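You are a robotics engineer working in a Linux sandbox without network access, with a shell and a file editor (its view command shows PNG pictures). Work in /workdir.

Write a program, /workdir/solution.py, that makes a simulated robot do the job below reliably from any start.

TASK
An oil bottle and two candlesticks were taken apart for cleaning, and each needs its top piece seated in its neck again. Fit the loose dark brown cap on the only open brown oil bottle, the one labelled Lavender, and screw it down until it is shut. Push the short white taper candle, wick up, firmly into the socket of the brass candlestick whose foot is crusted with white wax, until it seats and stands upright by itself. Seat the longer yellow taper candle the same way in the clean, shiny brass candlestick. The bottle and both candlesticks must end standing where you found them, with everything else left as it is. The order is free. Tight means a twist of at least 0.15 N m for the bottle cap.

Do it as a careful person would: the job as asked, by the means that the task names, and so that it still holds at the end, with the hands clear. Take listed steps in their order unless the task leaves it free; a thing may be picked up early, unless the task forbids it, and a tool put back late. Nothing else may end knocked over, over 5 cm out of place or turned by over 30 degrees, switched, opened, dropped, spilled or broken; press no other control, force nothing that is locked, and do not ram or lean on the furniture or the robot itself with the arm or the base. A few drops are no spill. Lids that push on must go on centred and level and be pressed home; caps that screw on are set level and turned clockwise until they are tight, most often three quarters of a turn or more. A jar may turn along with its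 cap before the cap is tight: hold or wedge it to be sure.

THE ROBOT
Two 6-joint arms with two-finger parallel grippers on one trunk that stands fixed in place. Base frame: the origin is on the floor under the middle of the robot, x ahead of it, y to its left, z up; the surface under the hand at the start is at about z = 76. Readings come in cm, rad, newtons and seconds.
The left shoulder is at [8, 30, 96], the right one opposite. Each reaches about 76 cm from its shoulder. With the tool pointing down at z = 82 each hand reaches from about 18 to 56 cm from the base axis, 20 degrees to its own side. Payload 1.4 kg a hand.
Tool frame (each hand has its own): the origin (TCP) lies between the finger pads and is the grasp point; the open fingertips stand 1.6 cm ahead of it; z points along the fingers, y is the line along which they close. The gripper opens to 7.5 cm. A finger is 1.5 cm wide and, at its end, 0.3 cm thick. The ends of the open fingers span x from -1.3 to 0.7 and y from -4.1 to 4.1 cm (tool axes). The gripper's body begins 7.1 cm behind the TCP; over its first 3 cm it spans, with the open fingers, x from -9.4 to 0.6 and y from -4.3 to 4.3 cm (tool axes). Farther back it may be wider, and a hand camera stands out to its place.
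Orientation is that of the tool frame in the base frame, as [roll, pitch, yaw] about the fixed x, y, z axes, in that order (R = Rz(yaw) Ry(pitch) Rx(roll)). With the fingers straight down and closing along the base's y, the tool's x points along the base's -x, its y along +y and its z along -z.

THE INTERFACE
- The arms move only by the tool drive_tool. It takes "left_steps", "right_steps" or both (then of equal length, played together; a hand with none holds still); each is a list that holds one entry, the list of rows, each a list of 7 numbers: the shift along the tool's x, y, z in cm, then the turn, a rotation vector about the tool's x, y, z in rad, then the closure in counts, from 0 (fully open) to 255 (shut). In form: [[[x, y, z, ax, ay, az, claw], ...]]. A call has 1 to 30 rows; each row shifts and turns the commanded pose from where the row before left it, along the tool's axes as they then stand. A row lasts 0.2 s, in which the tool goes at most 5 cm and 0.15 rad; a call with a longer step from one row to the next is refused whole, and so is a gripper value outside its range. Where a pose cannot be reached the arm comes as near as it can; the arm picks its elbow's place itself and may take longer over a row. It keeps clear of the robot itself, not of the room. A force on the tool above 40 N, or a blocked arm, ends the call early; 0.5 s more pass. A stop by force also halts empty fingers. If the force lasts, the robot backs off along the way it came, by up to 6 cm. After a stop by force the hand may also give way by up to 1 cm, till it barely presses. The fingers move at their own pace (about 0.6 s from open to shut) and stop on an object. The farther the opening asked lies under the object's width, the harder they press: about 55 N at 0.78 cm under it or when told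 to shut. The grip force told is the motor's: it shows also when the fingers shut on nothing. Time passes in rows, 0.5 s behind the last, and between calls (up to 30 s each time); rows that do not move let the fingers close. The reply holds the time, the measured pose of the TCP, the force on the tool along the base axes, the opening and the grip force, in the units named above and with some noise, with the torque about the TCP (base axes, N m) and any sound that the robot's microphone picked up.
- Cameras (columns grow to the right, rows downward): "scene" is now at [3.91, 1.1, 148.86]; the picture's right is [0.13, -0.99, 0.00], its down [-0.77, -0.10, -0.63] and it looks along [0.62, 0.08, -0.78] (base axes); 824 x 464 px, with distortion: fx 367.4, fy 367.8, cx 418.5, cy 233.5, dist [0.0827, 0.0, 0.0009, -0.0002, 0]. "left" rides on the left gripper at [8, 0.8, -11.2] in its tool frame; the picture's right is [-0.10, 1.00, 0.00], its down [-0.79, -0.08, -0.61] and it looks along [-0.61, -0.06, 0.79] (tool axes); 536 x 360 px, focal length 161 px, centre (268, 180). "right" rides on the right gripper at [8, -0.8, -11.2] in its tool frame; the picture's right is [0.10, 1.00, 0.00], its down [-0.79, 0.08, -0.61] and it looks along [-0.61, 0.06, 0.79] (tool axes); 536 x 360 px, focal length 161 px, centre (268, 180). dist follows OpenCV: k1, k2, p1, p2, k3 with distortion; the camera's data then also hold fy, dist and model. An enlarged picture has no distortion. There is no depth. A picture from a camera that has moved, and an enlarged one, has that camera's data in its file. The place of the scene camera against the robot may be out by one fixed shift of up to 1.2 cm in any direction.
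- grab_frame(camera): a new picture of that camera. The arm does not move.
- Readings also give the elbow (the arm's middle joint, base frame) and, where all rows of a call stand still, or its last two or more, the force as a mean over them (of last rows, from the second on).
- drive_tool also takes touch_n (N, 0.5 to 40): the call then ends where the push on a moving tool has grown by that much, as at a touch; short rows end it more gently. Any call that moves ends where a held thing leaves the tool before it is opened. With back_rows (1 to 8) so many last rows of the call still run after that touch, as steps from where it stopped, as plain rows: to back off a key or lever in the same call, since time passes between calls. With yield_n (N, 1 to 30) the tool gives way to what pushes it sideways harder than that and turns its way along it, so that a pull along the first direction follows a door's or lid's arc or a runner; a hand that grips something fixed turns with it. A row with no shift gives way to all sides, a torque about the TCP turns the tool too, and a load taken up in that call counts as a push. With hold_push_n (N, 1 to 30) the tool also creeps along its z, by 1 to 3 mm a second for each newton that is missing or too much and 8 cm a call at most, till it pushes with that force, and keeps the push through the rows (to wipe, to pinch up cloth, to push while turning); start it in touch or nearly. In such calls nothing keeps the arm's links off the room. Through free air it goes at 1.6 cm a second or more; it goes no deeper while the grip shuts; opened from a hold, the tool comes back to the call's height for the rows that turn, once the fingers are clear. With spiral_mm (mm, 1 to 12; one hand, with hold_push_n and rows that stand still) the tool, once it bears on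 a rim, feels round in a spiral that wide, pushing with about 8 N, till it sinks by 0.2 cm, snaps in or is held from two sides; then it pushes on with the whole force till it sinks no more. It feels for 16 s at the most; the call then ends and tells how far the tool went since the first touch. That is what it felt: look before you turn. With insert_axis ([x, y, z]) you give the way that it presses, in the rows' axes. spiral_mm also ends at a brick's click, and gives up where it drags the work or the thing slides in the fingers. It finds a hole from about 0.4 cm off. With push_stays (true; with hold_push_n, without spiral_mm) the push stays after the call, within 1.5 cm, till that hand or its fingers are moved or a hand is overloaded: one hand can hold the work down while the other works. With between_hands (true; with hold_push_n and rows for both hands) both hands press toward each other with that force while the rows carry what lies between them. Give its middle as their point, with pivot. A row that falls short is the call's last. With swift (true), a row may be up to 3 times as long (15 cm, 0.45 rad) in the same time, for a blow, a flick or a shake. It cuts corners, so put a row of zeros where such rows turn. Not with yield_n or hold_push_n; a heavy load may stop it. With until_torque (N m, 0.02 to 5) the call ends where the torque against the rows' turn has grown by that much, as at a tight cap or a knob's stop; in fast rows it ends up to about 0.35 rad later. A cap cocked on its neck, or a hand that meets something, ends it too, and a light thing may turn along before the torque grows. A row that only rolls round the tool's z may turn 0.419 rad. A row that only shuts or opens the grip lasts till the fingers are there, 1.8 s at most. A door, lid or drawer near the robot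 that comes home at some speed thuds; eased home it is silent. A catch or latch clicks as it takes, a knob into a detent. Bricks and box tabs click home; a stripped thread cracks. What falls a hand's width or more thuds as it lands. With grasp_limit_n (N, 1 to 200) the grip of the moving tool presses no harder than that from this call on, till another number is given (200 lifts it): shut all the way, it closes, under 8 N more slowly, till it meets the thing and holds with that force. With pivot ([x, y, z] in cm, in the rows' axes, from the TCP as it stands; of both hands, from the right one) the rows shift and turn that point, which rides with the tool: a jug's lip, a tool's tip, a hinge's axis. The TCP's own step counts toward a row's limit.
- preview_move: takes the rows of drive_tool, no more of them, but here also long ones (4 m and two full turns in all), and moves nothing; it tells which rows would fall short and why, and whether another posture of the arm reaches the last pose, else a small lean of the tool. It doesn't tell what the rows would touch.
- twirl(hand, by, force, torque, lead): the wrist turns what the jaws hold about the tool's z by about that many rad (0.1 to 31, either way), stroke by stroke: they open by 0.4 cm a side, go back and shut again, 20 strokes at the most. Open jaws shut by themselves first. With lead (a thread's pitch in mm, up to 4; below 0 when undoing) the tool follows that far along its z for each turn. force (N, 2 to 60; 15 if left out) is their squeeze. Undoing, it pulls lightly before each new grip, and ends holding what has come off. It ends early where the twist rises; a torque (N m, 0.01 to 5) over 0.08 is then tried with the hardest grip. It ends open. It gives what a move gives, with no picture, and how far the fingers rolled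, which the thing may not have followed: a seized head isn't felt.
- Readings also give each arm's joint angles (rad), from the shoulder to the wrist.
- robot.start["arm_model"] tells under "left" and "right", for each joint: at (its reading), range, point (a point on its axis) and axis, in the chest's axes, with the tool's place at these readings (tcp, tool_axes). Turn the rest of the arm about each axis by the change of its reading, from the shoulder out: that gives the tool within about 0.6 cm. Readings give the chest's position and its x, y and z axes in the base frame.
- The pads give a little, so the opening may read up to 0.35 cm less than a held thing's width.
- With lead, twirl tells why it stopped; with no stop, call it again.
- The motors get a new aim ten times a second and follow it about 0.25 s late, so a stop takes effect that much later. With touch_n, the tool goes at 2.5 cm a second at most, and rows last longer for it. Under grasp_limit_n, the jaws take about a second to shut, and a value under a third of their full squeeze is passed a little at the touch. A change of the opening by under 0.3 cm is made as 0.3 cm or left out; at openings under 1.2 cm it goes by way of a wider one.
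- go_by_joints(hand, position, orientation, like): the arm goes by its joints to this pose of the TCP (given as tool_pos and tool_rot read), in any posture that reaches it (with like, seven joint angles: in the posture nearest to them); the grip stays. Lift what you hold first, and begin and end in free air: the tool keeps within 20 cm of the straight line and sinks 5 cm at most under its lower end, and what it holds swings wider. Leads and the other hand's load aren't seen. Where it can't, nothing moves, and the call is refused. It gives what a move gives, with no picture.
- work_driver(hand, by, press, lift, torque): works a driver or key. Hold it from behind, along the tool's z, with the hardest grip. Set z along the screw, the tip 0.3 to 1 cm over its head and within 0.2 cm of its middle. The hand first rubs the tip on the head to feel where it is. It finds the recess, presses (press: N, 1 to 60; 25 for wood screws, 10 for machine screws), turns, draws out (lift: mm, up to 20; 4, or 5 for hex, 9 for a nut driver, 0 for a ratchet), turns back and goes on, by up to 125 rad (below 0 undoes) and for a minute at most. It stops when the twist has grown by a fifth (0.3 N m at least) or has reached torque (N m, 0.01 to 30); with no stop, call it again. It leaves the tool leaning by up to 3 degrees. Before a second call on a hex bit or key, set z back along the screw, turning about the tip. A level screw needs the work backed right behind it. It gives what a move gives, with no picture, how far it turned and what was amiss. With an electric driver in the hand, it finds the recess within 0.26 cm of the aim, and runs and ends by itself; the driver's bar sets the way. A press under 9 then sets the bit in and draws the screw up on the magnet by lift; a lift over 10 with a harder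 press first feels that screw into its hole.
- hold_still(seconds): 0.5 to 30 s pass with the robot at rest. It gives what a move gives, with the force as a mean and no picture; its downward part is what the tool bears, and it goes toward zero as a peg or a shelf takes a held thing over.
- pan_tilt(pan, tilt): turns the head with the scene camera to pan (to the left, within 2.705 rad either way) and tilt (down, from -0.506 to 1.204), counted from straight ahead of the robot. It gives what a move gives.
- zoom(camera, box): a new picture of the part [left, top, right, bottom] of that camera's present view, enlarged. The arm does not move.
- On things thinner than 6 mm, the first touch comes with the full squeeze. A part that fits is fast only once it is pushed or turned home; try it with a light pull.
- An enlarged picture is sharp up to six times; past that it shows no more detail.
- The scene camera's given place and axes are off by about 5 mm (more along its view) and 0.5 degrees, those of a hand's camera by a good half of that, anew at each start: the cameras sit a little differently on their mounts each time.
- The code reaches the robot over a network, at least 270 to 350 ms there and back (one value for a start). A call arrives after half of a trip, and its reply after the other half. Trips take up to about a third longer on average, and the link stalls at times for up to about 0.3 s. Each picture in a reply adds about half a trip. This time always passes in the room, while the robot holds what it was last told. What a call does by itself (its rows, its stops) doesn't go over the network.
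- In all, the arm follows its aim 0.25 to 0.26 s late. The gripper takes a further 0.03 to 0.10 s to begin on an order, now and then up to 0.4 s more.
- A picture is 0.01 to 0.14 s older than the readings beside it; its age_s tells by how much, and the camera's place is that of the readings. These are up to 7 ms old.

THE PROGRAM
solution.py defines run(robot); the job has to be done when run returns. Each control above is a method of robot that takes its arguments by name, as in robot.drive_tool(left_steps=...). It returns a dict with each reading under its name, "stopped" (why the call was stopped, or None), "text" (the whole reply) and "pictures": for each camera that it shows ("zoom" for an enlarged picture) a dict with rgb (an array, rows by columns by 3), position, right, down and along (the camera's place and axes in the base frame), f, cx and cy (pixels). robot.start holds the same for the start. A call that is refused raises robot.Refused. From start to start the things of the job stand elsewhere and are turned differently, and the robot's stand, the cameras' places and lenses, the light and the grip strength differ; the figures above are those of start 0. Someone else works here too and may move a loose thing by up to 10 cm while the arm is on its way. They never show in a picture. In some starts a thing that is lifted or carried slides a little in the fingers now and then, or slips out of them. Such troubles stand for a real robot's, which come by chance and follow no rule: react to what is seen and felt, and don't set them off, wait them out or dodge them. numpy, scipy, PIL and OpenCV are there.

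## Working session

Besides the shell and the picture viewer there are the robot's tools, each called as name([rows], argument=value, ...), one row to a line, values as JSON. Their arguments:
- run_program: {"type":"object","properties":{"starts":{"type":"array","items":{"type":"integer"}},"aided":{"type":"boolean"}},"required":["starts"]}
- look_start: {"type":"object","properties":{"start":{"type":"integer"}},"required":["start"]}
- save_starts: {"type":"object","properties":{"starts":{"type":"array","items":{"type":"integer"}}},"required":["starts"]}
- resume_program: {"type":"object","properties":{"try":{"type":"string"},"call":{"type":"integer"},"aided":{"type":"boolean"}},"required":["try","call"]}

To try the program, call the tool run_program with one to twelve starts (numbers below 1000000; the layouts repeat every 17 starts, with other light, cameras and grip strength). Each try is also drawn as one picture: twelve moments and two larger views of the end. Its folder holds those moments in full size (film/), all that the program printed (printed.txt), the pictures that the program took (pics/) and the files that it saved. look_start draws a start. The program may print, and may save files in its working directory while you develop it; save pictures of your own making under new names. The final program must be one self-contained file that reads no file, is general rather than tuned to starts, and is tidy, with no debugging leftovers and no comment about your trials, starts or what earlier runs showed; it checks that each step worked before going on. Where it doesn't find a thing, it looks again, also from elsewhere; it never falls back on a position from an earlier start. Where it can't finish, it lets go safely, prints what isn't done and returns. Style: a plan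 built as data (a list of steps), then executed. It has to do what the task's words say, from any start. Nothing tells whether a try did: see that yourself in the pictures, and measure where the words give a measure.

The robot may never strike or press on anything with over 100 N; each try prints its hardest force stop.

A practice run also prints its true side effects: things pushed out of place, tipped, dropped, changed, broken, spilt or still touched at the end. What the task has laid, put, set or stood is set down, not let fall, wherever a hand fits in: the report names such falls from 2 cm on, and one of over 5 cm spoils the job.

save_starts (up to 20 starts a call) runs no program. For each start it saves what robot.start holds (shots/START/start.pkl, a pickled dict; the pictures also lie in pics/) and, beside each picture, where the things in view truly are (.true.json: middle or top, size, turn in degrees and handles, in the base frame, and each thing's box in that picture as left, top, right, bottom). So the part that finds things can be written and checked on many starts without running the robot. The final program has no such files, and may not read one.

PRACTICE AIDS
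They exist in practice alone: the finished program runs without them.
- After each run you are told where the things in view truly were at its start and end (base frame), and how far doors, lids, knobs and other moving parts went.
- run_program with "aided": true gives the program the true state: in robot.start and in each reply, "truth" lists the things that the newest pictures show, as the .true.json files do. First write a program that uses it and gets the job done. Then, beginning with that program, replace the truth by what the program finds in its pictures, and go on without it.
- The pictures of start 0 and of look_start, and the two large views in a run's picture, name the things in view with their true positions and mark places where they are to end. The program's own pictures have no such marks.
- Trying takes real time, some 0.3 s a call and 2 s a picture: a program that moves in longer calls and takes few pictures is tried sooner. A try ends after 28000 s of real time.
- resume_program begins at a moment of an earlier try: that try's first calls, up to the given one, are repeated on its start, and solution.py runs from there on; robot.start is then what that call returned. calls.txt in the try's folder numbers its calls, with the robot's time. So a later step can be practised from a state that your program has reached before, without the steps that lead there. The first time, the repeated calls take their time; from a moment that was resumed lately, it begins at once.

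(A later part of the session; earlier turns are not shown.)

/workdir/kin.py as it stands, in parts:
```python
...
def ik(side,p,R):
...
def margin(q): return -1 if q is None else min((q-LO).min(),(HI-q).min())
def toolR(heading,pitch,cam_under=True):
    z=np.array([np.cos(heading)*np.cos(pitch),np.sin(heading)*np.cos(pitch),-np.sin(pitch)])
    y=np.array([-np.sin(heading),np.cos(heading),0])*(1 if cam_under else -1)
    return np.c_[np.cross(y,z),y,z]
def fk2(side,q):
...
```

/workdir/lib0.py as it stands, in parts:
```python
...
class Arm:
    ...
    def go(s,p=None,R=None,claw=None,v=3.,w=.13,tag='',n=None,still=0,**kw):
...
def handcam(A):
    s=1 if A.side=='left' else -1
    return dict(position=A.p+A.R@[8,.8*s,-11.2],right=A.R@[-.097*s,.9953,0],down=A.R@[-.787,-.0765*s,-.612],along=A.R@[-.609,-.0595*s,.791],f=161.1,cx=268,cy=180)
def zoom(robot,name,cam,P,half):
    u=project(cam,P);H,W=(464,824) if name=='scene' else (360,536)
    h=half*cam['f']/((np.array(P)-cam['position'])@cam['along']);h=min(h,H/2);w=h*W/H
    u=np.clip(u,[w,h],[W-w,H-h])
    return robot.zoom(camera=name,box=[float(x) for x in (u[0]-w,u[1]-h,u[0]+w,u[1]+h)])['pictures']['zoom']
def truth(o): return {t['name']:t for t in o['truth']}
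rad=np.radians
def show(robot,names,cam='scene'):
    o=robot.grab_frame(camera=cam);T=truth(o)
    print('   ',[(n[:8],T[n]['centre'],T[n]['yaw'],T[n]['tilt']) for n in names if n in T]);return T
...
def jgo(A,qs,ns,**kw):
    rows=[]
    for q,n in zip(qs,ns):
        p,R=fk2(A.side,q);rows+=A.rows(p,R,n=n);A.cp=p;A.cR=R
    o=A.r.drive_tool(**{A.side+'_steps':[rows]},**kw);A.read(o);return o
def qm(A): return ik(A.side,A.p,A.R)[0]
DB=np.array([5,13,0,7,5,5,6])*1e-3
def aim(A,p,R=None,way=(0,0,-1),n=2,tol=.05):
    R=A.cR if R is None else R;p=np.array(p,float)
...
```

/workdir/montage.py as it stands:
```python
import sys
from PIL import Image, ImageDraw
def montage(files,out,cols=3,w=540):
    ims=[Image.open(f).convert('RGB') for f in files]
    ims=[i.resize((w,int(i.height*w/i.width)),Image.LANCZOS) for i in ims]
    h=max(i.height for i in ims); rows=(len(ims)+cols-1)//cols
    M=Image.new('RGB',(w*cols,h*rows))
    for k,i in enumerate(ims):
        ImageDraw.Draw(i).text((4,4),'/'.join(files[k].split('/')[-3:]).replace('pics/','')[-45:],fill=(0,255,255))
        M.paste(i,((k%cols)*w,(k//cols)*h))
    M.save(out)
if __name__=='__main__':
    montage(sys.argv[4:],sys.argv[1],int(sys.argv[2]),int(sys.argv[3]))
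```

```bash
cd /workdir; cat runs/007*/printed.txt | cut -c1-200 | head -30
```

```text
open [42.25 12.88 85.09] j6 -1.02 F [ 0.2 -1.   0.3] Tz -0.01 3.7 [([42.5, 12.8, 83.9], 134.0, 0), ([42.5, 12.8, 80.0], 132.0, 0)]  
shut [42.01 12.67 83.54] j6 0.98 F [ 2.8 -0.9  0.4] Tz -0.05 2.57 [([42.4, 13.0, 83.9], 134.0, 1), ([42.5, 12.9, 80.0], 132.0, 1)]  
turn [41.43 12.94 83.45] j6 0.48 F [-5.3  2.3  6.2] Tz 0.11 2.57 [([42.1, 13.1, 83.9], 104.0, 2), ([42.0, 13.0, 80.0], 103.0, 2)]  
turn [41.53 13.5  83.48] j6 -0.01 F [-5.9  4.5  5.4] Tz 0.08 2.57 [([42.2, 13.4, 83.9], 73.0, 2), ([42.1, 13.4, 80.0], 72.0, 2)]  
turn [42.21 13.83 83.48] j6 -0.51 F [ 5.4 -0.9  7.6] Tz 0.06 2.57 [([42.7, 13.4, 83.9], 42.0, 2), ([42.7, 13.6, 80.1], 40.0, 2)]  
turn [43.05 13.63 83.48] j6 -1.02 F [3.7 0.8 8.2] Tz 0.05 2.57 [([43.3, 13.0, 83.9], 10.0, 3), ([43.3, 13.2, 80.1], 9.0, 3)]  
open [42.1  13.08 83.58] j6 -1.03 F [-1.3  1.6 -1.2] Tz 0.01 3.67 [([42.4, 13.1, 83.9], 10.0, 0), ([42.4, 13.1, 80.0], 9.0, 0)]  
shut [41.95 12.7  83.48] j6 0.98 F [ 2.6 -2.6 -0.4] Tz -0.03 2.56 [([42.4, 13.0, 83.9], 10.0, 1), ([42.4, 13.0, 80.0], 9.0, 1)]  
turn [42.01 13.09 83.36] j6 0.48 F [-4.4  3.4  6. ] Tz 0.09 2.56 [([42.7, 13.3, 83.9], -20.0, 0), ([42.7, 13.3, 80.0], -21.0, 0)]  
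turn [42.29 12.82 83.34] j6 -0.01 F [-5.6  4.2  5.7] Tz 0.06 2.56 [([43.0, 12.6, 83.9], -52.0, 1), ([43.0, 12.6, 80.0], -52.0, 0)]  
turn [42.52 12.55 83.37] j6 -0.51 F [ 4.4 -3.5  7.7] Tz 0.05 2.56 [([43.0, 12.0, 83.9], -83.0, 1), ([43.0, 11.9, 80.0], -84.0, 1)]  
turn [42.6  12.3  83.35] j6 -1.01 F [ 2.5 -3.   7.9] Tz 0.08 2.56 [([42.7, 11.4, 83.9], -115.0, 1), ([42.7, 11.4, 80.0], -115.0, 1)]  
open [41.85 12.72 83.68] j6 -1.02 F [-1.6  1.  -0.7] Tz 0.05 3.66 [([41.8, 12.0, 83.9], -114.0, 0), ([41.8, 12.0, 80.0], -115.0, 0)]  
shut [41.95 12.59 83.55] j6 0.98 F [ 1.3 -0.6  0.7] Tz -0.03 2.57 [([41.5, 12.3, 83.9], -114.0, 1), ([41.6, 12.3, 80.0], -115.0, 1)]  
turn [41.51 12.6  83.47] j6 0.48 F [-5.5  2.2  5.7] Tz 0.11 2.57 [([41.1, 12.6, 83.9], -145.0, 2), ([41.1, 12.5, 80.0], -144.0, 2)]  
turn [41.31 12.85 83.48] j6 -0.01 F [-0.6 -0.5  7.9] Tz 0.06 2.57 [([41.1, 13.1, 83.9], -176.0, 2), ([40.9, 13.0, 80.0], -175.0, 2)]  
turn [41.45 13.19 83.48] j6 -0.50 F [ 0.3 -0.7  6.7] Tz 0.09 2.57 [([41.4, 13.6, 83.9], 153.0, 3), ([41.2, 13.6, 80.1], 154.0, 3)]  
turn [41.84 13.49 83.47] j6 -1.01 F [ 3.5 -1.7  7.6] Tz 0.10 2.57 [([42.0, 13.9, 83.9], 122.0, 3), ([41.9, 14.0, 80.1], 123.0, 3)]  
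open [41.75 13.21 83.55] j6 -1.02 F [-1.8  0.9 -1.1] Tz 0.07 3.67 [([41.7, 13.9, 83.9], 121.0, 0), ([41.7, 13.9, 80.0], 122.0, 0)]  
shut [42.04 12.66 83.47] j6 0.98 F [ 4.2 -1.6 -1. ] Tz 0.00 0.0 [([33.5, 9.0, 77.7], 112.0, 90), ([37.1, 10.5, 77.7], 112.0, 90)]  
turn [42.1  12.89 81.93] j6 0.48 F [-8.2  3.3  0.2] Tz 0.03 0.0 [([33.5, 9.0, 77.7], 112.0, 90), ([37.1, 10.5, 77.7], 112.0, 90)]  
turn [42.17 12.86 82.01] j6 -0.02 F [ 0.1 -0.1 -0.5] Tz 0.06 0.0 [([33.5, 9.0, 77.7], 112.0, 90), ([37.1, 10.5, 77.7], 112.0, 90)]  
turn [42.11 12.95 81.46] j6 -0.51 F [ 6.8 -3.6 -1. ] Tz 0.06 0.0 [([33.5, 9.0, 77.7], 112.0, 90), ([37.1, 10.5, 77.7], 112.0, 90)]  
turn [42.01 12.93 81.27] j6 -1.02 F [ 1.8 -0.9 -0.3] Tz 0.11 0.0 [([33.5, 9.0, 77.7], 112.0, 90), ([37.1, 10.5, 77.7], 112.0, 90)]  
open [41.95 12.88 83.34] j6 -1.02 F [-0.9  0.  -0.7] Tz 0.04 3.7 [([33.5, 9.0, 77.7], 112.0, 90), ([37.1, 10.5, 77.7], 112.0, 90)]  
shut [41.94 12.74 83.52] j6 0.98 F [ 1.3 -0.1 -0.2] Tz 0.01 0.0 [([33.5, 9.0, 77.7], 112.0, 90), ([37.1, 10.5, 77.7], 112.0, 90)]  
turn [42.2  12.85 81.94] j6 0.48 F [-5.2  2.5  0.9] Tz 0.06 0.0 [([33.5, 9.0, 77.7], 112.0, 90), ([37.1, 10.5, 77.7], 112.0, 90)]  
turn [42.21 12.89 81.94] j6 -0.02 F [-4.5  2.5  0.9] Tz 0.07 0.0 [([33.5, 9.0, 77.7], 112.0, 90), ([37.1, 10.5, 77.7], 112.0, 90)]  
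turn [42.07 12.92 81.36] j6 -0.51 F [ 7.6 -4.1 -0.8] Tz 0.07 0.0 [([33.5, 9.0, 77.7], 112.0, 90), ([37.1, 10.5, 77.7], 112.0, 90)]  
turn [42.   12.91 81.23] j6 -1.02 F [ 5.8 -3.  -1.3] Tz 0.09 0.0 [([33.5, 9.0, 77.7], 112.0, 90), ([37.1, 10.5, 77.7], 112.0, 90)]  
```

```bash
cd /workdir
cat >> lib0.py <<'EOF'
WH,YE,WAX,BRA='white taper candle','yellow taper candle','waxy candlestick','brass candlestick'
JJ=[0,1,3,4,5,6]
def jac(side,q):
    p,R=fk2(side,q);J=np.zeros((6,7))
    for j in JJ:
        d=np.zeros(7);d[j]=1e-5;p2,R2=fk2(side,q+d);J[:3,j]=(p2-p)/1e-3;J[3:,j]=Rot.from_matrix(R2@R.T).as_rotvec()/1e-5
    return J
def jmove(A,p,R,v=4.,w=.14):
    q0=ik(A.side,A.cp,A.cR)[0];q1=ik(A.side,np.array(p,float),R)[0];assert margin(q1)>0,q1
    for n in range(1,200):
        P=[fk2(A.side,q0+(q1-q0)*t/n) for t in range(n+1)]
        if all(np.linalg.norm(a[0]-b[0])<v and Rot.from_matrix(a[1].T@b[1]).magnitude()<w for a,b in zip(P,P[1:])):break
    qs=[q0+(q1-q0)*t/n for t in range(1,n+1)]
    for i in range(0,n,30): o=jgo(A,qs[i:i+30],[1]*30)
    return o
def extra(o): return [l for l in o['text'].split('\n') if not l.startswith(('left','right','chest','head','time'))]
def br(A,tag,names):
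    T=truth(A.o);print(tag,A.p,'F',A.F,'w',A.w,[(T[n]['centre'],T[n]['yaw'],T[n]['tilt']) for n in names if n in T],A.o['stopped'] or '',extra(A.o) or '')
EOF
cat > e.py <<'EOF'
def run(robot):
    L=Arm(robot,'left');T=truth(robot.start);sc=robot.start['pictures']['scene']
    D=[];rd=L.read
    def read(o):
        rd(o)
        q=ik('left',L.cp,L.cR)[0];D.append((q,qm(L),L.F,L.T))
    L.read=read;L.log=lambda *a:None
    c=np.array(T[WH]['centre']);s=np.array(T[WAX]['centre']);N=[WH,WAX]
    G=toolR(0,rad(90));L.go([*c[:2],84],G,claw=80);aim(L,[*c[:2],77.8],n=1);L.go(claw=255,grasp_limit_n=30);br(L,'grip',N)
    L.go([*c[:2],80.5]);L.go([38,30,80.5],toolR(rad(-95),rad(90)));aim(L,[38,30,77.8],n=1);br(L,'down',N);L.go(claw=80);L.go([38,30,86]);br(L,'up',N)
    G=toolR(rad(85),rad(110));jmove(L,[38,30,86],G);T=show(robot,N,'left');c=np.array(T[WH]['centre']);a=np.array([np.cos(rad(85)),np.sin(rad(85)),0])
    g=c+.5*a-G[:,2]*.5
    aim(L,g+[0,0,4],n=1);zoom(robot,'left',handcam(L),c,6);aim(L,g,n=1);L.go(claw=255,grasp_limit_n=200);br(L,'grip',N);zoom(robot,'left',handcam(L),c,6)
    L.go(L.cp+[0,0,10]);G=toolR(rad(-25),rad(20));jmove(L,[45,31,100],G);br(L,'turned',N)
    p=np.array([s[0]-.5,s[1],97.6]);L.go(p+[0,0,2])
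    for k in range(3):
        o=aim(L,p,G);T=show(robot,N,'left')
        e=s-T[WH]['centre'];e[2]+=7.9+4.25+.8
        if abs(e[:2]).max()<.05:break
        p=L.p+e
    zoom(robot,'left',handcam(L),[*s[:2],92],6);zoom(robot,'scene',sc,[*s[:2],92],7)
    for k in range(5):
        L.go(L.cp-[0,0,.8],v=.2);D.pop();L.read(L.o);br(L,'down',N)
    pickle.dump(D,open('kdata.pkl','wb'));print(L.cp,Rot.from_matrix(L.cR).as_rotvec().tolist())
    print(' '*2000)
EOF
cat kin.py lib0.py e.py > solution.py
```

```text
(no output)
```

run_program(starts=[0], aided=true)

```text
start 0: the program ran to its end; ended at 65 s after 34 calls; force stops 0; side effects: white taper is still touched; picture: runs/008_start0/film.png
truly, at the start (base frame, cm): lavender oil bottle middle [42.3, 12.9, 80.0], turned 140.0 degrees; white taper candle middle [40.7, 35.0, 77.0], turned -90.0 degrees; waxy candlestick socket top [56.0, 27.0, 89.6], turned -89.0 degrees; yellow taper candle middle [38.5, -16.0, 77.0], turned -90.0 degrees; brass candlestick socket top [56.0, -8.0, 89.6], turned -97.0 degrees; bottle cap middle [39.0, 18.0, 77.1], turned -90.0 degrees; waxy candlestick middle [56.0, 27.0, 83.9], turned -90.0 degrees; trust card middle [62.0, -32.6, 76.9], its own corners [[54.8, -27.9, 76.8], [55.0, -37.5, 76.8], [69.2, -37.3, 76.9], [69.0, -27.6, 76.9]], 100% lying open; moss card middle [62.0, -32.5, 76.8], its own corners [[54.8, -27.8, 76.8], [55.0, -37.5, 76.8], [69.2, -37.2, 76.8], [69.0, -27.5, 76.8]], 100% lying open; frost card middle [62.0, -32.5, 76.3], its own corners [[54.8, -27.7, 76.2], [55.0, -37.4, 76.2], [69.2, -37.2, 76.2], [69.0, -27.5, 76.2]], 100% lying open; brass candlestick middle [56.0, -8.0, 83.9], turned -90.0 degrees; marbled listen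 card middle [62.5, -46.5, 76.1], its own corners [[54.9, -42.4, 76.0], [55.9, -52.1, 76.0], [70.1, -50.6, 76.0], [69.1, -40.9, 76.0]], 100% lying open; shelter card middle [61.4, 51.1, 76.2], its own corners [[54.0, 55.5, 76.1], [54.6, 45.8, 76.1], [68.8, 46.7, 76.1], [68.2, 56.4, 76.1]], 100% lying open; purple stone middle [62.5, 51.0, 77.0], turned 145.0 degrees; marbled begin card middle [61.4, 5.9, 76.1], its own corners [[55.5, 12.1, 76.0], [53.4, 2.6, 76.0], [67.3, -0.4, 76.0], [69.3, 9.1, 76.1]], 100% lying open; marbled breathe card middle [64.4, 7.3, 76.0], its own corners [[56.7, 11.1, 76.0], [58.1, 1.5, 76.0], [72.1, 3.5, 76.0], [70.7, 13.1, 76.0]], 100% lying open
truly, at the end (base frame, cm): lavender oil bottle middle [42.3, 12.9, 80.0], turned 140.0 degrees; white taper candle middle [57.3, 26.9, 96.1], turned 72.0 degrees; waxy candlestick socket top [56.0, 27.0, 89.6], turned -88.0 degrees; yellow taper candle middle [38.5, -16.0, 77.0], turned -90.0 degrees; brass candlestick socket top [56.0, -8.0, 89.6], turned -97.0 degrees; waxy candlestick middle [56.0, 27.0, 83.9], turned -90.0 degrees; trust card middle [62.0, -32.6, 76.9], its own corners [[54.8, -27.9, 76.8], [55.0, -37.5, 76.8], [69.2, -37.3, 76.9], [69.0, -27.6, 76.9]], 100% lying open; moss card middle [62.0, -32.5, 76.8], its own corners [[54.8, -27.8, 76.8], [55.0, -37.5, 76.8], [69.2, -37.2, 76.8], [69.0, -27.5, 76.8]], 100% lying open; ember card middle [61.9, -32.5, 76.5], its own corners [[54.8, -27.7, 76.4], [54.9, -37.4, 76.4], [69.1, -37.2, 76.5], [69.0, -27.5, 76.4]], 100% lying open; bottle cap middle [80.0, 31.4, 83.5], turned -70.0 degrees; bottle cap middle [39.0, 18.0, 77.1], turned -90.0 degrees; hive card middle [74.6, 18.1, 76.8], its own corners [[66.4, 20.7, 77.1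], [69.2, 11.5, 76.3], [82.8, 15.6, 76.4], [80.0, 24.8, 77.1]], 100% lying open; brass candlestick middle [56.0, -8.0, 83.9], turned -90.0 degrees; bottle cap middle [82.2, 25.0, 83.5], turned -56.0 degrees; jasper chip middle [76.6, 29.7, 76.3], turned -70.0 degrees; green stone middle [77.7, 24.6, 76.4], turned -52.0 degrees
truly, parts that move: lighter trigger slides from 0 (shut) to 9 (open) mm: -0 at the start, -0 to -0 on the way, -0 at the end
([56.3, 27.0, 96.1], 72.0, 3), ([56.0, 27.0, 83.9], -90.0, 0)]  
down [56.06 27.1  96.69] F [-0.5  0.6  4.4] w 1.78 [([56.7, 27.0, 96.1], 72.0, 4), ([56.0, 27.0, 83.9], -90.0, 0)]  
down [56.39 27.05 96.69] F [-2.2  1.1  4.9] w 1.78 [([57.0, 26.9, 96.1], 72.0, 5), ([56.0, 27.0, 83.9], -90.0, 0)]  
down [56.64 27.05 96.62] F [-2.   0.3  6.5] w 1.78 [([57.3, 26.9, 96.1], 72.0, 7), ([56.0, 27.0, 83.9], -90.0, 0)]  
[55.49 27.05 93.05] [0.4143379957329513, 1.8915328975932482, -0.29732943326656525]
```

```bash
cd /workdir; cat runs/008*/printed.txt | cut -c1-200 | head -22; tail -3 runs/008*/calls.txt;  python3 montage.py view/m.png 2 600 runs/008_start0/pics/*zoom*.png; ls runs/008*
```

```text
   aim 0 [0.18 0.1  0.13]
grip [40.49 34.9  77.57] F [-0.8 -0.2  2.2] w 1.86 [([40.7, 34.9, 77.0], -91.0, 91), ([56.0, 27.0, 83.9], -90.0, 0)]  
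   aim 0 [0.24 0.08 0.26]
down [37.76 29.92 77.54] F [-1.2  1.3  1.2] w 1.86 [([37.9, 29.7, 77.0], 174.0, 91), ([56.0, 27.0, 83.9], -90.0, 0)]  
up [37.74 29.94 85.5 ] F [-2.2  0.8 -2.2] w 5.16 [([37.9, 29.7, 77.0], 174.0, 91), ([56.0, 27.0, 83.9], -90.0, 0)]  
    [('white ta', [37.9, 29.7, 77.0], 174.0, 91), ('waxy can', [56.0, 27.0, 83.9], -90.0, 0)]
   aim 0 [0.17 0.07 0.16]
   aim 0 [-0.18 -0.09 -0.29]
grip [37.86 30.45 77.72] F [-0.3  3.1  4.4] w 1.79 [([37.7, 29.7, 77.0], 174.0, 91), ([56.0, 27.0, 83.9], -90.0, 0)]  
turned [44.97 31.19 99.7 ] F [ 2.4 -0.8  0. ] w 1.79 [([45.5, 30.9, 99.0], 72.0, 2), ([56.0, 27.0, 83.9], -90.0, 0)]  
   aim 1 [-0.04  0.09 -0.09]
    [('white ta', [56.0, 26.8, 96.9], 72.0, 2), ('waxy can', [56.0, 27.0, 83.9], -90.0, 0)]
   aim 1 [0.07 0.07 0.26]
    [('white ta', [56.0, 26.9, 96.7], 72.0, 2), ('waxy can', [56.0, 27.0, 83.9], -90.0, 0)]
   aim 1 [0.04 0.04 0.08]
    [('white ta', [56.0, 27.0, 96.7], 72.0, 2), ('waxy can', [56.0, 27.0, 83.9], -90.0, 0)]
down [55.53 27.09 96.77] F [-0.3  0.9  3. ] w 1.78 [([56.0, 27.0, 96.0], 72.0, 2), ([56.0, 27.0, 83.9], -90.0, 0)]  
down [55.8  27.08 96.74] F [-0.4  0.3  3.2] w 1.78 [([56.3, 27.0, 96.1], 72.0, 3), ([56.0, 27.0, 83.9], -90.0, 0)]  
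down [56.06 27.1  96.69] F [-0.5  0.6  4.4] w 1.78 [([56.7, 27.0, 96.1], 72.0, 4), ([56.0, 27.0, 83.9], -90.0, 0)]  
down [56.39 27.05 96.69] F [-2.2  1.1  4.9] w 1.78 [([57.0, 26.9, 96.1], 72.0, 5), ([56.0, 27.0, 83.9], -90.0, 0)]  
down [56.64 27.05 96.62] F [-2.   0.3  6.5] w 1.78 [([57.3, 26.9, 96.1], 72.0, 7), ([56.0, 27.0, 83.9], -90.0, 0)]  
[55.49 27.05 93.05] [0.4143379957329513, 1.8915328975932482, -0.29732943326656525]
32 61.6 s drive_tool
33 63.5 s drive_tool
34 65.2 s drive_tool
calls.txt
film
film.png
kdata.pkl
pics
printed.txt
solution.py
```

View /workdir/view/m.png

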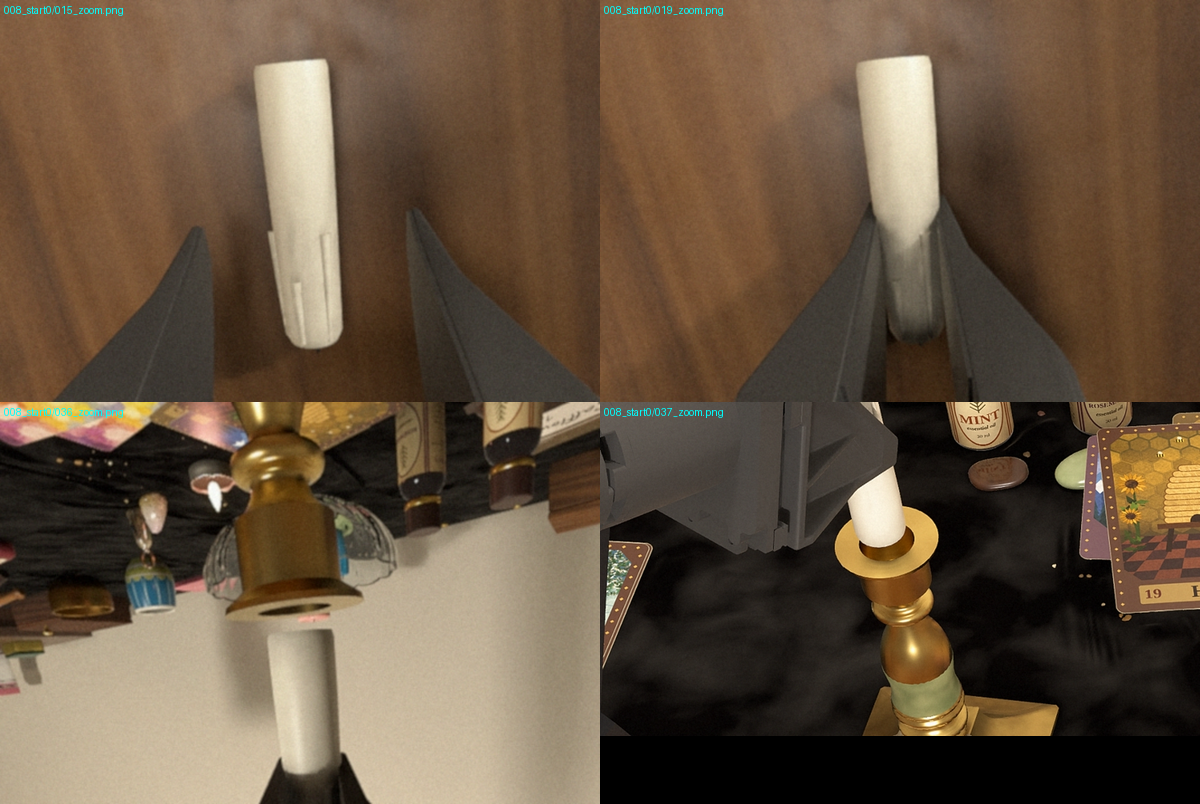

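```bash
cd /workdir; cat kin.py lib0.py > lib.py; python3 -c "
from lib import *
D=pickle.load(open('runs/008_start0/kdata.pkl','rb'))
E=[];T=[]
for qc,q,F,Tq in D:
    e=(q-qc)[JJ]
    if abs(e).max()>.05: continue
    E.append(e);T.append((jac('left',q).T@np.r_[F,Tq])[JJ])
E=np.array(E);T=np.array(T)
for j in range(6):
    k,b=np.polyfit(E[:,j],T[:,j],1);print(j,len(E),'k %.1f b %.2f'%(k,b),'res %.3f'%np.std(T[:,j]-k*E[:,j]-b),'range',(E[:,j].min()*1e3).round(),(E[:,j].max()*1e3).round())
for e,t in zip(E[-7:],T[-7:]):print(e*1e3,t)
"
```

```text
0 19 k 81.5 b -0.13 res 0.255 range -9.0 8.0
1 19 k 84.5 b 0.20 res 0.353 range -29.0 5.0
2 19 k 112.9 b -0.10 res 0.407 range -15.0 7.0
3 19 k 9.3 b -0.15 res 0.314 range -44.0 18.0
4 19 k -1.3 b 0.01 res 0.089 range -11.0 13.0
5 19 k -2.1 b -0.01 res 0.057 range -9.0 3.0
[-0.89 -8.32 -0.96  9.17  1.58 -3.68] [-0.4  -0.78 -0.12  0.   -0.05 -0.04]
[-0.56 -9.13 -2.39  9.89  0.37 -3.33] [-0.33 -0.66 -0.61 -0.23  0.06 -0.01]
[-2.12 -9.71  1.09  1.04 -4.37 -4.07] [-0.34  0.08  0.48  0.23  0.02  0.01]
[-0.82 -9.27 -6.68  9.98 -1.18 -3.36] [-0.43 -1.3  -1.06 -0.42  0.04  0.01]
[ -0.94 -16.33 -10.64  -4.02  -4.1   -4.84] [-0.11 -1.42 -1.12 -0.47 -0.09  0.03]
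[ -0.43 -24.12 -10.49 -24.23  -2.21  -3.48] [-0.29 -1.96 -1.56 -0.67 -0.04  0.05]
[ -0.29 -28.85 -15.   -43.52  -6.71  -2.78] [-0.49 -2.26 -1.39 -0.64 -0.05  0.01]
```

```bash
cd /workdir
cat >> lib0.py <<'EOF'
KJ=np.array([80,80,1e9,80,10,10,10.])
def pushq(side,q,F): return q+jac(side,q).T@np.r_[F,0,0,0]/KJ
EOF
python3 - <<'EOF'
s=open('/workdir/e.py').read()
s=s.replace("G=toolR(rad(-25),rad(20))","G=toolR(rad(-25),rad(22))")
i=s.index("    zoom(robot,'left',handcam(L),[*s[:2],92],6)")
s=s[:i]+'''    z0=L.p[2];c0=L.cp.copy();R0=L.cR.copy()
    for k in range(4):
        L.go(L.cp-[0,0,.8],v=.2);br(L,'down',N)
        if L.p[2]>z0-.8*(k+1)+.5:break
    for F in (3,6,9,12,16,20,25,30):
        q=ik('left',np.array([c0[0],c0[1],L.p[2]-1.]),R0)[0]
        jgo(L,[pushq('left',q,[0,0,-F])],[5]);br(L,'push %d'%F,N)
    zoom(robot,'left',handcam(L),[*s[:2],92],6)
    jgo(L,[ik('left',L.p,L.R)[0]],[12]);br(L,'relax',N)
    for F in (3,6,9):
        jgo(L,[pushq('left',qm(L),[0,0,F])],[5]);br(L,'pull %d'%F,N)
        if L.p[2]>95.5:break
    jgo(L,[q],[12]);br(L,'relax',N)
    L.go(claw=0);br(L,'open',N);L.go(L.cp-L.cR[:,2]*5);br(L,'away',N)
    zoom(robot,'scene',sc,[*s[:2],92],7)
    print(' '*2000)
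'''
open('/workdir/e.py','w').write(s)
EOF
cat kin.py lib0.py e.py > solution.py
```

```text
(no output)
```

run_program(starts=[0], aided=true)

```text
start 0: the program ran to its end; ended at 82 s after 41 calls; force stops 0; side effects: white taper was dropped, not set down; picture: runs/009_start0/film.png
truly, at the start (base frame, cm): lavender oil bottle middle [42.3, 12.9, 80.0], turned 140.0 degrees; white taper candle middle [40.7, 35.0, 77.0], turned -90.0 degrees; waxy candlestick socket top [56.0, 27.0, 89.6], turned -89.0 degrees; yellow taper candle middle [38.5, -16.0, 77.0], turned -90.0 degrees; brass candlestick socket top [56.0, -8.0, 89.6], turned -97.0 degrees; bottle cap middle [39.0, 18.0, 77.1], turned -90.0 degrees; waxy candlestick middle [56.0, 27.0, 83.9], turned -90.0 degrees; trust card middle [62.0, -32.6, 76.9], its own corners [[54.8, -27.9, 76.8], [55.0, -37.5, 76.8], [69.2, -37.3, 76.9], [69.0, -27.6, 76.9]], 100% lying open; moss card middle [62.0, -32.5, 76.8], its own corners [[54.8, -27.8, 76.8], [55.0, -37.5, 76.8], [69.2, -37.2, 76.8], [69.0, -27.5, 76.8]], 100% lying open; frost card middle [62.0, -32.5, 76.3], its own corners [[54.8, -27.7, 76.2], [55.0, -37.4, 76.2], [69.2, -37.2, 76.2], [69.0, -27.5, 76.2]], 100% lying open; brass candlestick middle [56.0, -8.0, 83.9], turned -90.0 degrees; marbled listen card middle [62.5, -46.5, 76.1], its own corners [[54.9, -42.4, 76.0], [55.9, -52.1, 76.0], [70.1, -50.6, 76.0], [69.1, -40.9, 76.0]], 100% lying open; shelter card middle [61.4, 51.1, 76.2], its own corners [[54.0, 55.5, 76.1], [54.6, 45.8, 76.1], [68.8, 46.7, 76.1], [68.2, 56.4, 76.1]], 100% lying open; purple stone middle [62.5, 51.0, 77.0], turned 145.0 degrees; marbled begin card middle [61.4, 5.9, 76.1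], its own corners [[55.5, 12.1, 76.0], [53.4, 2.6, 76.0], [67.3, -0.4, 76.0], [69.3, 9.1, 76.1]], 100% lying open; marbled breathe card middle [64.4, 7.3, 76.0], its own corners [[56.7, 11.1, 76.0], [58.1, 1.5, 76.0], [72.1, 3.5, 76.0], [70.7, 13.1, 76.0]], 100% lying open
truly, at the end (base frame, cm): lavender oil bottle middle [42.3, 12.9, 80.0], turned 140.0 degrees; white taper candle middle [57.8, 27.0, 80.3], turned 70.0 degrees; waxy candlestick socket top [53.8, 27.1, 89.6], turned -85.0 degrees; yellow taper candle middle [38.5, -16.0, 77.0], turned -90.0 degrees; brass candlestick socket top [56.0, -8.0, 89.6], turned -97.0 degrees; trust card middle [62.0, -32.6, 76.9], its own corners [[54.8, -27.9, 76.8], [55.0, -37.5, 76.8], [69.2, -37.3, 76.9], [69.0, -27.6, 76.9]], 100% lying open; moss card middle [62.0, -32.5, 76.8], its own corners [[54.8, -27.8, 76.8], [55.0, -37.5, 76.8], [69.2, -37.2, 76.8], [69.0, -27.5, 76.8]], 100% lying open; waxy candlestick middle [53.8, 27.1, 83.9], turned -87.0 degrees; brass candlestick middle [56.0, -8.0, 83.9], turned -90.0 degrees; marbled listen card middle [62.5, -46.5, 76.1], its own corners [[54.9, -42.4, 76.0], [55.9, -52.1, 76.0], [70.1, -50.6, 76.0], [69.1, -40.9, 76.0]], 100% lying open; bottle cap middle [39.0, 18.0, 77.1], turned -90.0 degrees; bottle cap middle [80.0, 31.4, 83.5], turned -70.0 degrees; lighter trigger middle [75.4, -28.4, 76.9], slid to -0.0 (shut 0.0, open 0.9); bottle cap middle [82.2, 25.0, 83.5], turned -56.0 degrees; purple stone middle [62.5, 51.0, 77.0], turned 145.0 degrees; candle lighter middle [75.7, -31.2, 76.9], turned -90.0 degrees
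truly, parts that move: lighter trigger slides from 0 (shut) to 9 (open) mm: -0 at the start, -0 to -0 on the way, -0 at the end
, 75.0, 53), ([53.8, 27.1, 83.9], -87.0, 0)]  ['stops so far: 1']
relax [ 57.31  27.18 107.54] F [-4.1  0.5  0.2] w 1.8 [([58.0, 27.0, 107.2], 68.0, 24), ([53.8, 27.1, 83.9], -87.0, 0)]  ['stops so far: 1']
open [ 57.38  27.19 107.58] F [-2.7  1.  -0.1] w 7.49 [([57.8, 27.0, 80.3], 70.0, 23), ([53.8, 27.1, 83.9], -87.0, 0)]  ['heard: thud', 'stops so far: 1']
away [ 53.28  29.09 107.21] F [5.8 1.1 0.8] w 7.49 [([57.8, 27.0, 80.3], 70.0, 23), ([53.8, 27.1, 83.9], -87.0, 0)]  ['stops so far: 1']
```

```bash
cd /workdir; cat runs/009*/printed.txt | cut -c1-200 | tail -n +11; tail -3 runs/009*/calls.txt
```

```text
   aim 1 [0.09 0.   0.27]
    [('white ta', [55.9, 26.8, 96.5], 67.0, 4), ('waxy can', [56.0, 27.0, 83.9], -90.0, 0)]
   aim 1 [0.04 0.04 0.13]
    [('white ta', [56.0, 27.0, 96.7], 67.0, 3), ('waxy can', [56.0, 27.0, 83.9], -90.0, 0)]
down [55.46 27.07 96.83] F [-0.4  0.4  2. ] w 1.8 [([56.0, 26.9, 96.1], 67.0, 4), ([56.0, 27.0, 83.9], -90.0, 0)]  
down [55.69 27.07 96.77] F [-2.7  0.9  3.1] w 1.8 [([56.2, 26.9, 96.1], 67.0, 3), ([56.1, 27.0, 83.9], -90.0, 1)]  
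push 3 [55.38 27.01 96.1 ] F [-1.6  0.2  1.6] w 1.8 [([55.9, 26.8, 95.4], 67.0, 3), ([55.9, 27.0, 84.0], -90.0, 1)]  
push 6 [55.28 27.17 94.57] F [-0.9 -1.1  5.2] w 1.8 [([55.9, 27.0, 93.9], 67.0, 4), ([55.7, 27.1, 83.9], -89.0, 0)]  
push 9 [55.41 27.19 94.37] F [-5.1  1.3 13.2] w 1.8 [([56.0, 27.0, 93.9], 67.0, 3), ([55.8, 27.1, 84.0], -89.0, 1)]  
push 12 [55.32 27.23 94.12] F [-5.4  1.7 15.9] w 1.8 [([56.1, 27.0, 93.9], 67.0, 2), ([55.8, 27.1, 84.0], -89.0, 1)]  
push 16 [55.62 27.18 94.64] F [-0.7  1.   3.2] w 1.8 [([56.2, 27.0, 94.0], 67.0, 2), ([56.2, 27.1, 83.9], -90.0, 0)] stopped in row 5 (left hand): the arm was blocked; the commanded pose is now the me
push 20 [55.64 27.28 94.5 ] F [-1.1 -0.8  3.5] w 1.8 [([56.2, 27.0, 93.9], 67.0, 2), ([56.2, 27.1, 83.9], -90.0, 0)]  ['stops so far: 1']
push 25 [55.67 27.24 94.31] F [-2.1  0.1 10.4] w 1.8 [([56.3, 27.0, 93.9], 67.0, 3), ([56.2, 27.1, 83.9], -90.0, 0)]  ['stops so far: 1']
push 30 [55.59 27.23 94.04] F [-4.8  1.8 16.7] w 1.8 [([56.4, 26.9, 93.9], 67.0, 3), ([56.2, 27.1, 83.9], -90.0, 0)]  ['stops so far: 1']
relax [ 57.25  27.1  107.4 ] F [-3.3  0.   0.4] w 1.8 [([58.0, 26.7, 107.0], 68.0, 22), ([53.8, 27.1, 83.9], -87.0, 0)]  ['stops so far: 1']
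pull 3 [ 51.87  27.12 122.99] F [-0.9 -1.2 -2. ] w 1.8 [([52.6, 26.6, 123.2], 75.0, 53), ([53.8, 27.1, 83.9], -87.0, 0)]  ['stops so far: 1']
relax [ 57.31  27.18 107.54] F [-4.1  0.5  0.2] w 1.8 [([58.0, 27.0, 107.2], 68.0, 24), ([53.8, 27.1, 83.9], -87.0, 0)]  ['stops so far: 1']
open [ 57.38  27.19 107.58] F [-2.7  1.  -0.1] w 7.49 [([57.8, 27.0, 80.3], 70.0, 23), ([53.8, 27.1, 83.9], -87.0, 0)]  ['heard: thud', 'stops so far: 1']
away [ 53.28  29.09 107.21] F [5.8 1.1 0.8] w 7.49 [([57.8, 27.0, 80.3], 70.0, 23), ([53.8, 27.1, 83.9], -87.0, 0)]  ['stops so far: 1']
                                                                                                                                                                                                        
39 80.1 s drive_tool
40 81.5 s drive_tool
41 81.8 s zoom
```

```bash
cd /workdir; grep -h -o 'stopped in row.*' runs/009*/printed.txt | cut -c1-400
python3 - <<'EOF'
s=open('/workdir/lib0.py').read()
s=s.replace("""    o=A.r.drive_tool(**{A.side+'_steps':[rows]},**kw);A.read(o);return o
def qm""","""    o=A.r.drive_tool(**{A.side+'_steps':[rows]},**kw);A.read(o)
    if o['stopped']:A.cp=A.p.copy();A.cR=A.R.copy()
    return o
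def qm""")
open('/workdir/lib0.py','w').write(s)
s=open('/workdir/e.py').read()
i=s.index("    for F in (3,6,9,12,16,20,25,30):")
s=s[:i]+'''    for F in (3,5):
        q=ik('left',np.array([c0[0],c0[1],L.p[2]-1.]),R0)[0]
        jgo(L,[pushq('left',q,[0,0,-F])],[5]);br(L,'push %d'%F,N)
    z=L.p[2];q=ik('left',np.array([c0[0]+.1,c0[1],z]),R0)[0]
    for F in (5,8,11,14,17):
        jgo(L,[pushq('left',q,[0,0,-F])]*2,[6,3]);br(L,'push %d'%F,N);print('      err',L.p-L.cp,Rot.from_matrix(L.R.T@L.cR).magnitude())
        jgo(L,[q],[8]);
        for P in (4,7):
            jgo(L,[pushq('left',q,[0,0,P])],[5]);br(L,'  pull %d'%P,N)
            if L.p[2]>z+.4:break
        jgo(L,[q],[8])
    print(' '*2000)
'''
open('/workdir/e.py','w').write(s)
EOF
cat kin.py lib0.py e.py > solution.py
```

```text
stopped in row 5 (left hand): the arm was blocked; the commanded pose is now the measured one ['stops so far: 1', 'stopped in row 5 (left hand): the arm was blocked; the commanded pose is now the measured one']
```

run_program(starts=[0], aided=true)

```text
start 0: the program crashed; ended at 24 s after 11 calls; force stops 0; side effects: none; picture: runs/010_start0/film.png
truly, at the start (base frame, cm): lavender oil bottle middle [42.3, 12.9, 80.0], turned 140.0 degrees; white taper candle middle [40.7, 35.0, 77.0], turned -90.0 degrees; waxy candlestick socket top [56.0, 27.0, 89.6], turned -89.0 degrees; yellow taper candle middle [38.5, -16.0, 77.0], turned -90.0 degrees; brass candlestick socket top [56.0, -8.0, 89.6], turned -97.0 degrees; bottle cap middle [39.0, 18.0, 77.1], turned -90.0 degrees; waxy candlestick middle [56.0, 27.0, 83.9], turned -90.0 degrees; trust card middle [62.0, -32.6, 76.9], its own corners [[54.8, -27.9, 76.8], [55.0, -37.5, 76.8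], [69.2, -37.3, 76.9], [69.0, -27.6, 76.9]], 100% lying open; moss card middle [62.0, -32.5, 76.8], its own corners [[54.8, -27.8, 76.8], [55.0, -37.5, 76.8], [69.2, -37.2, 76.8], [69.0, -27.5, 76.8]], 100% lying open; frost card middle [62.0, -32.5, 76.3], its own corners [[54.8, -27.7, 76.2], [55.0, -37.4, 76.2], [69.2, -37.2, 76.2], [69.0, -27.5, 76.2]], 100% lying open; brass candlestick middle [56.0, -8.0, 83.9], turned -90.0 degrees; marbled listen card middle [62.5, -46.5, 76.1], its own corners [[54.9, -42.4, 76.0], [55.9, -52.1, 76.0], [70.1, -50.6, 76.0], [69.1, -40.9, 76.0]], 100% lying open; shelter card middle [61.4, 51.1, 76.2], its own corners [[54.0, 55.5, 76.1], [54.6, 45.8, 76.1], [68.8, 46.7, 76.1], [68.2, 56.4, 76.1]], 100% lying open; purple stone middle [62.5, 51.0, 77.0], turned 145.0 degrees; marbled begin card middle [61.4, 5.9, 76.1], its own corners [[55.5, 12.1, 76.0], [53.4, 2.6, 76.0], [67.3, -0.4, 76.0], [69.3, 9.1, 76.1]], 100% lying open; marbled breathe card middle [64.4, 7.3, 76.0], its own corners [[56.7, 11.1, 76.0], [58.1, 1.5, 76.0], [72.1, 3.5, 76.0], [70.7, 13.1, 76.0]], 100% lying open
truly, at the end (base frame, cm): lavender oil bottle middle [42.3, 12.9, 80.0], turned 140.0 degrees; white taper candle middle [50.8, 37.3, 77.0], turned 106.0 degrees; waxy candlestick socket top [56.0, 27.0, 89.6], turned -89.0 degrees; yellow taper candle middle [38.5, -16.0, 77.0], turned -90.0 degrees; brass candlestick socket top [56.0, -8.0, 89.6], turned -97.0 degrees; bottle cap middle [39.0, 18.0, 77.1], turned -90.0 degrees; waxy candlestick middle [56.0, 27.0, 83.9], turned -90.0 degrees; trust card middle [62.0, -32.6, 76.9], its own corners [[54.8, -27.9, 76.8], [55.0, -37.5, 76.8], [69.2, -37.3, 76.9], [69.0, -27.6, 76.9]], 100%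 lying open; moss card middle [62.0, -32.5, 76.8], its own corners [[54.8, -27.8, 76.8], [55.0, -37.5, 76.8], [69.2, -37.2, 76.8], [69.0, -27.5, 76.8]], 100% lying open; brass candlestick middle [56.0, -8.0, 83.9], turned -90.0 degrees; marbled listen card middle [62.5, -46.5, 76.1], its own corners [[54.9, -42.4, 76.0], [55.9, -52.1, 76.0], [70.1, -50.6, 76.0], [69.1, -40.9, 76.0]], 100% lying open; rain card middle [61.5, 50.9, 76.1], its own corners [[54.1, 55.3, 76.1], [54.7, 45.6, 76.1], [68.9, 46.6, 76.1], [68.2, 56.3, 76.1]], 100% lying open; shelter card middle [61.4, 51.1, 76.2], its own corners [[54.0, 55.5, 76.1], [54.6, 45.8, 76.1], [68.8, 46.7, 76.1], [68.2, 56.4, 76.1]], 100% lying open; purple stone middle [62.5, 51.0, 77.0], turned 145.0 degrees; marbled begin card middle [61.4, 5.9, 76.1], its own corners [[55.5, 12.1, 76.0], [53.4, 2.6, 76.0], [67.3, -0.4, 76.0], [69.3, 9.1, 76.1]], 100% lying open; marbled breathe card middle [64.4, 7.3, 76.0], its own corners [[56.7, 11.1, 76.0], [58.1, 1.5, 76.0], [72.1, 3.5, 76.0], [70.7, 13.1, 76.0]], 100% lying open
   aim 0 [0.17 0.03 0.1 ]
grip [40.43 34.94 77.57] F [-2.9 -0.3  2. ] w 0.0 [([50.8, 37.3, 77.0], 106.0, 91), ([56.0, 27.0, 83.9], -90.0, 0)]  
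   aim 0 [0.23 0.   0.18]
down [37.77 30.   77.62] F [0.4 0.4 2.4] w 0.0 [([50.8, 37.3, 77.0], 106.0, 91), ([56.0, 27.0, 83.9], -90.0, 0)]  
up [37.73 29.96 85.46] F [-2.   0.2 -2.7] w 5.18 [([50.8, 37.3, 77.0], 106.0, 91), ([56.0, 27.0, 83.9], -90.0, 0)]  
    [('white ta', [50.8, 37.3, 77.0], 106.0, 91), ('waxy can', [56.0, 27.0, 83.9], -90.0, 0)]
Traceback (most recent call last):
  File "solution.py", line 162, in run
    aim(L,g+[0,0,4],n=1);zoom(robot,'left',handcam(L),c,6);aim(L,g,n=1);L.go(claw=255,grasp_limit_n=200);br(L,'grip',N);zoom(robot,'left',handcam(L),c,6)
    ~~~^^^^^^^^^^^^^^^^^
  File "solution.py", line 117, in aim
    o=jgo(A,[qc-s*.035,qc-s*.035,qc],[2,1,5]);e=p-A.p
  File "solution.py", line 107, in jgo
    o=A.r.drive_tool(**{A.side+'_steps':[rows]},**kw);A.read(o)
Refused: row 1 steps farther than a row can; nothing moved
```

```bash
cd /workdir; cat runs/010*/printed.txt | cut -c1-200 | tail -n +14; tail -3 runs/010*/calls.txt
```

```text
    ~~~^^^^^^^^^^^^^^^^^
  File "solution.py", line 117, in aim
    o=jgo(A,[qc-s*.035,qc-s*.035,qc],[2,1,5]);e=p-A.p
  File "solution.py", line 107, in jgo
    o=A.r.drive_tool(**{A.side+'_steps':[rows]},**kw);A.read(o)
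           ~~~~~~~~~~~~^^
Refused: row 1 steps farther than a row can; nothing moved
8 17.2 s drive_tool
9 22.7 s drive_tool
10 23.1 s grab_frame
```

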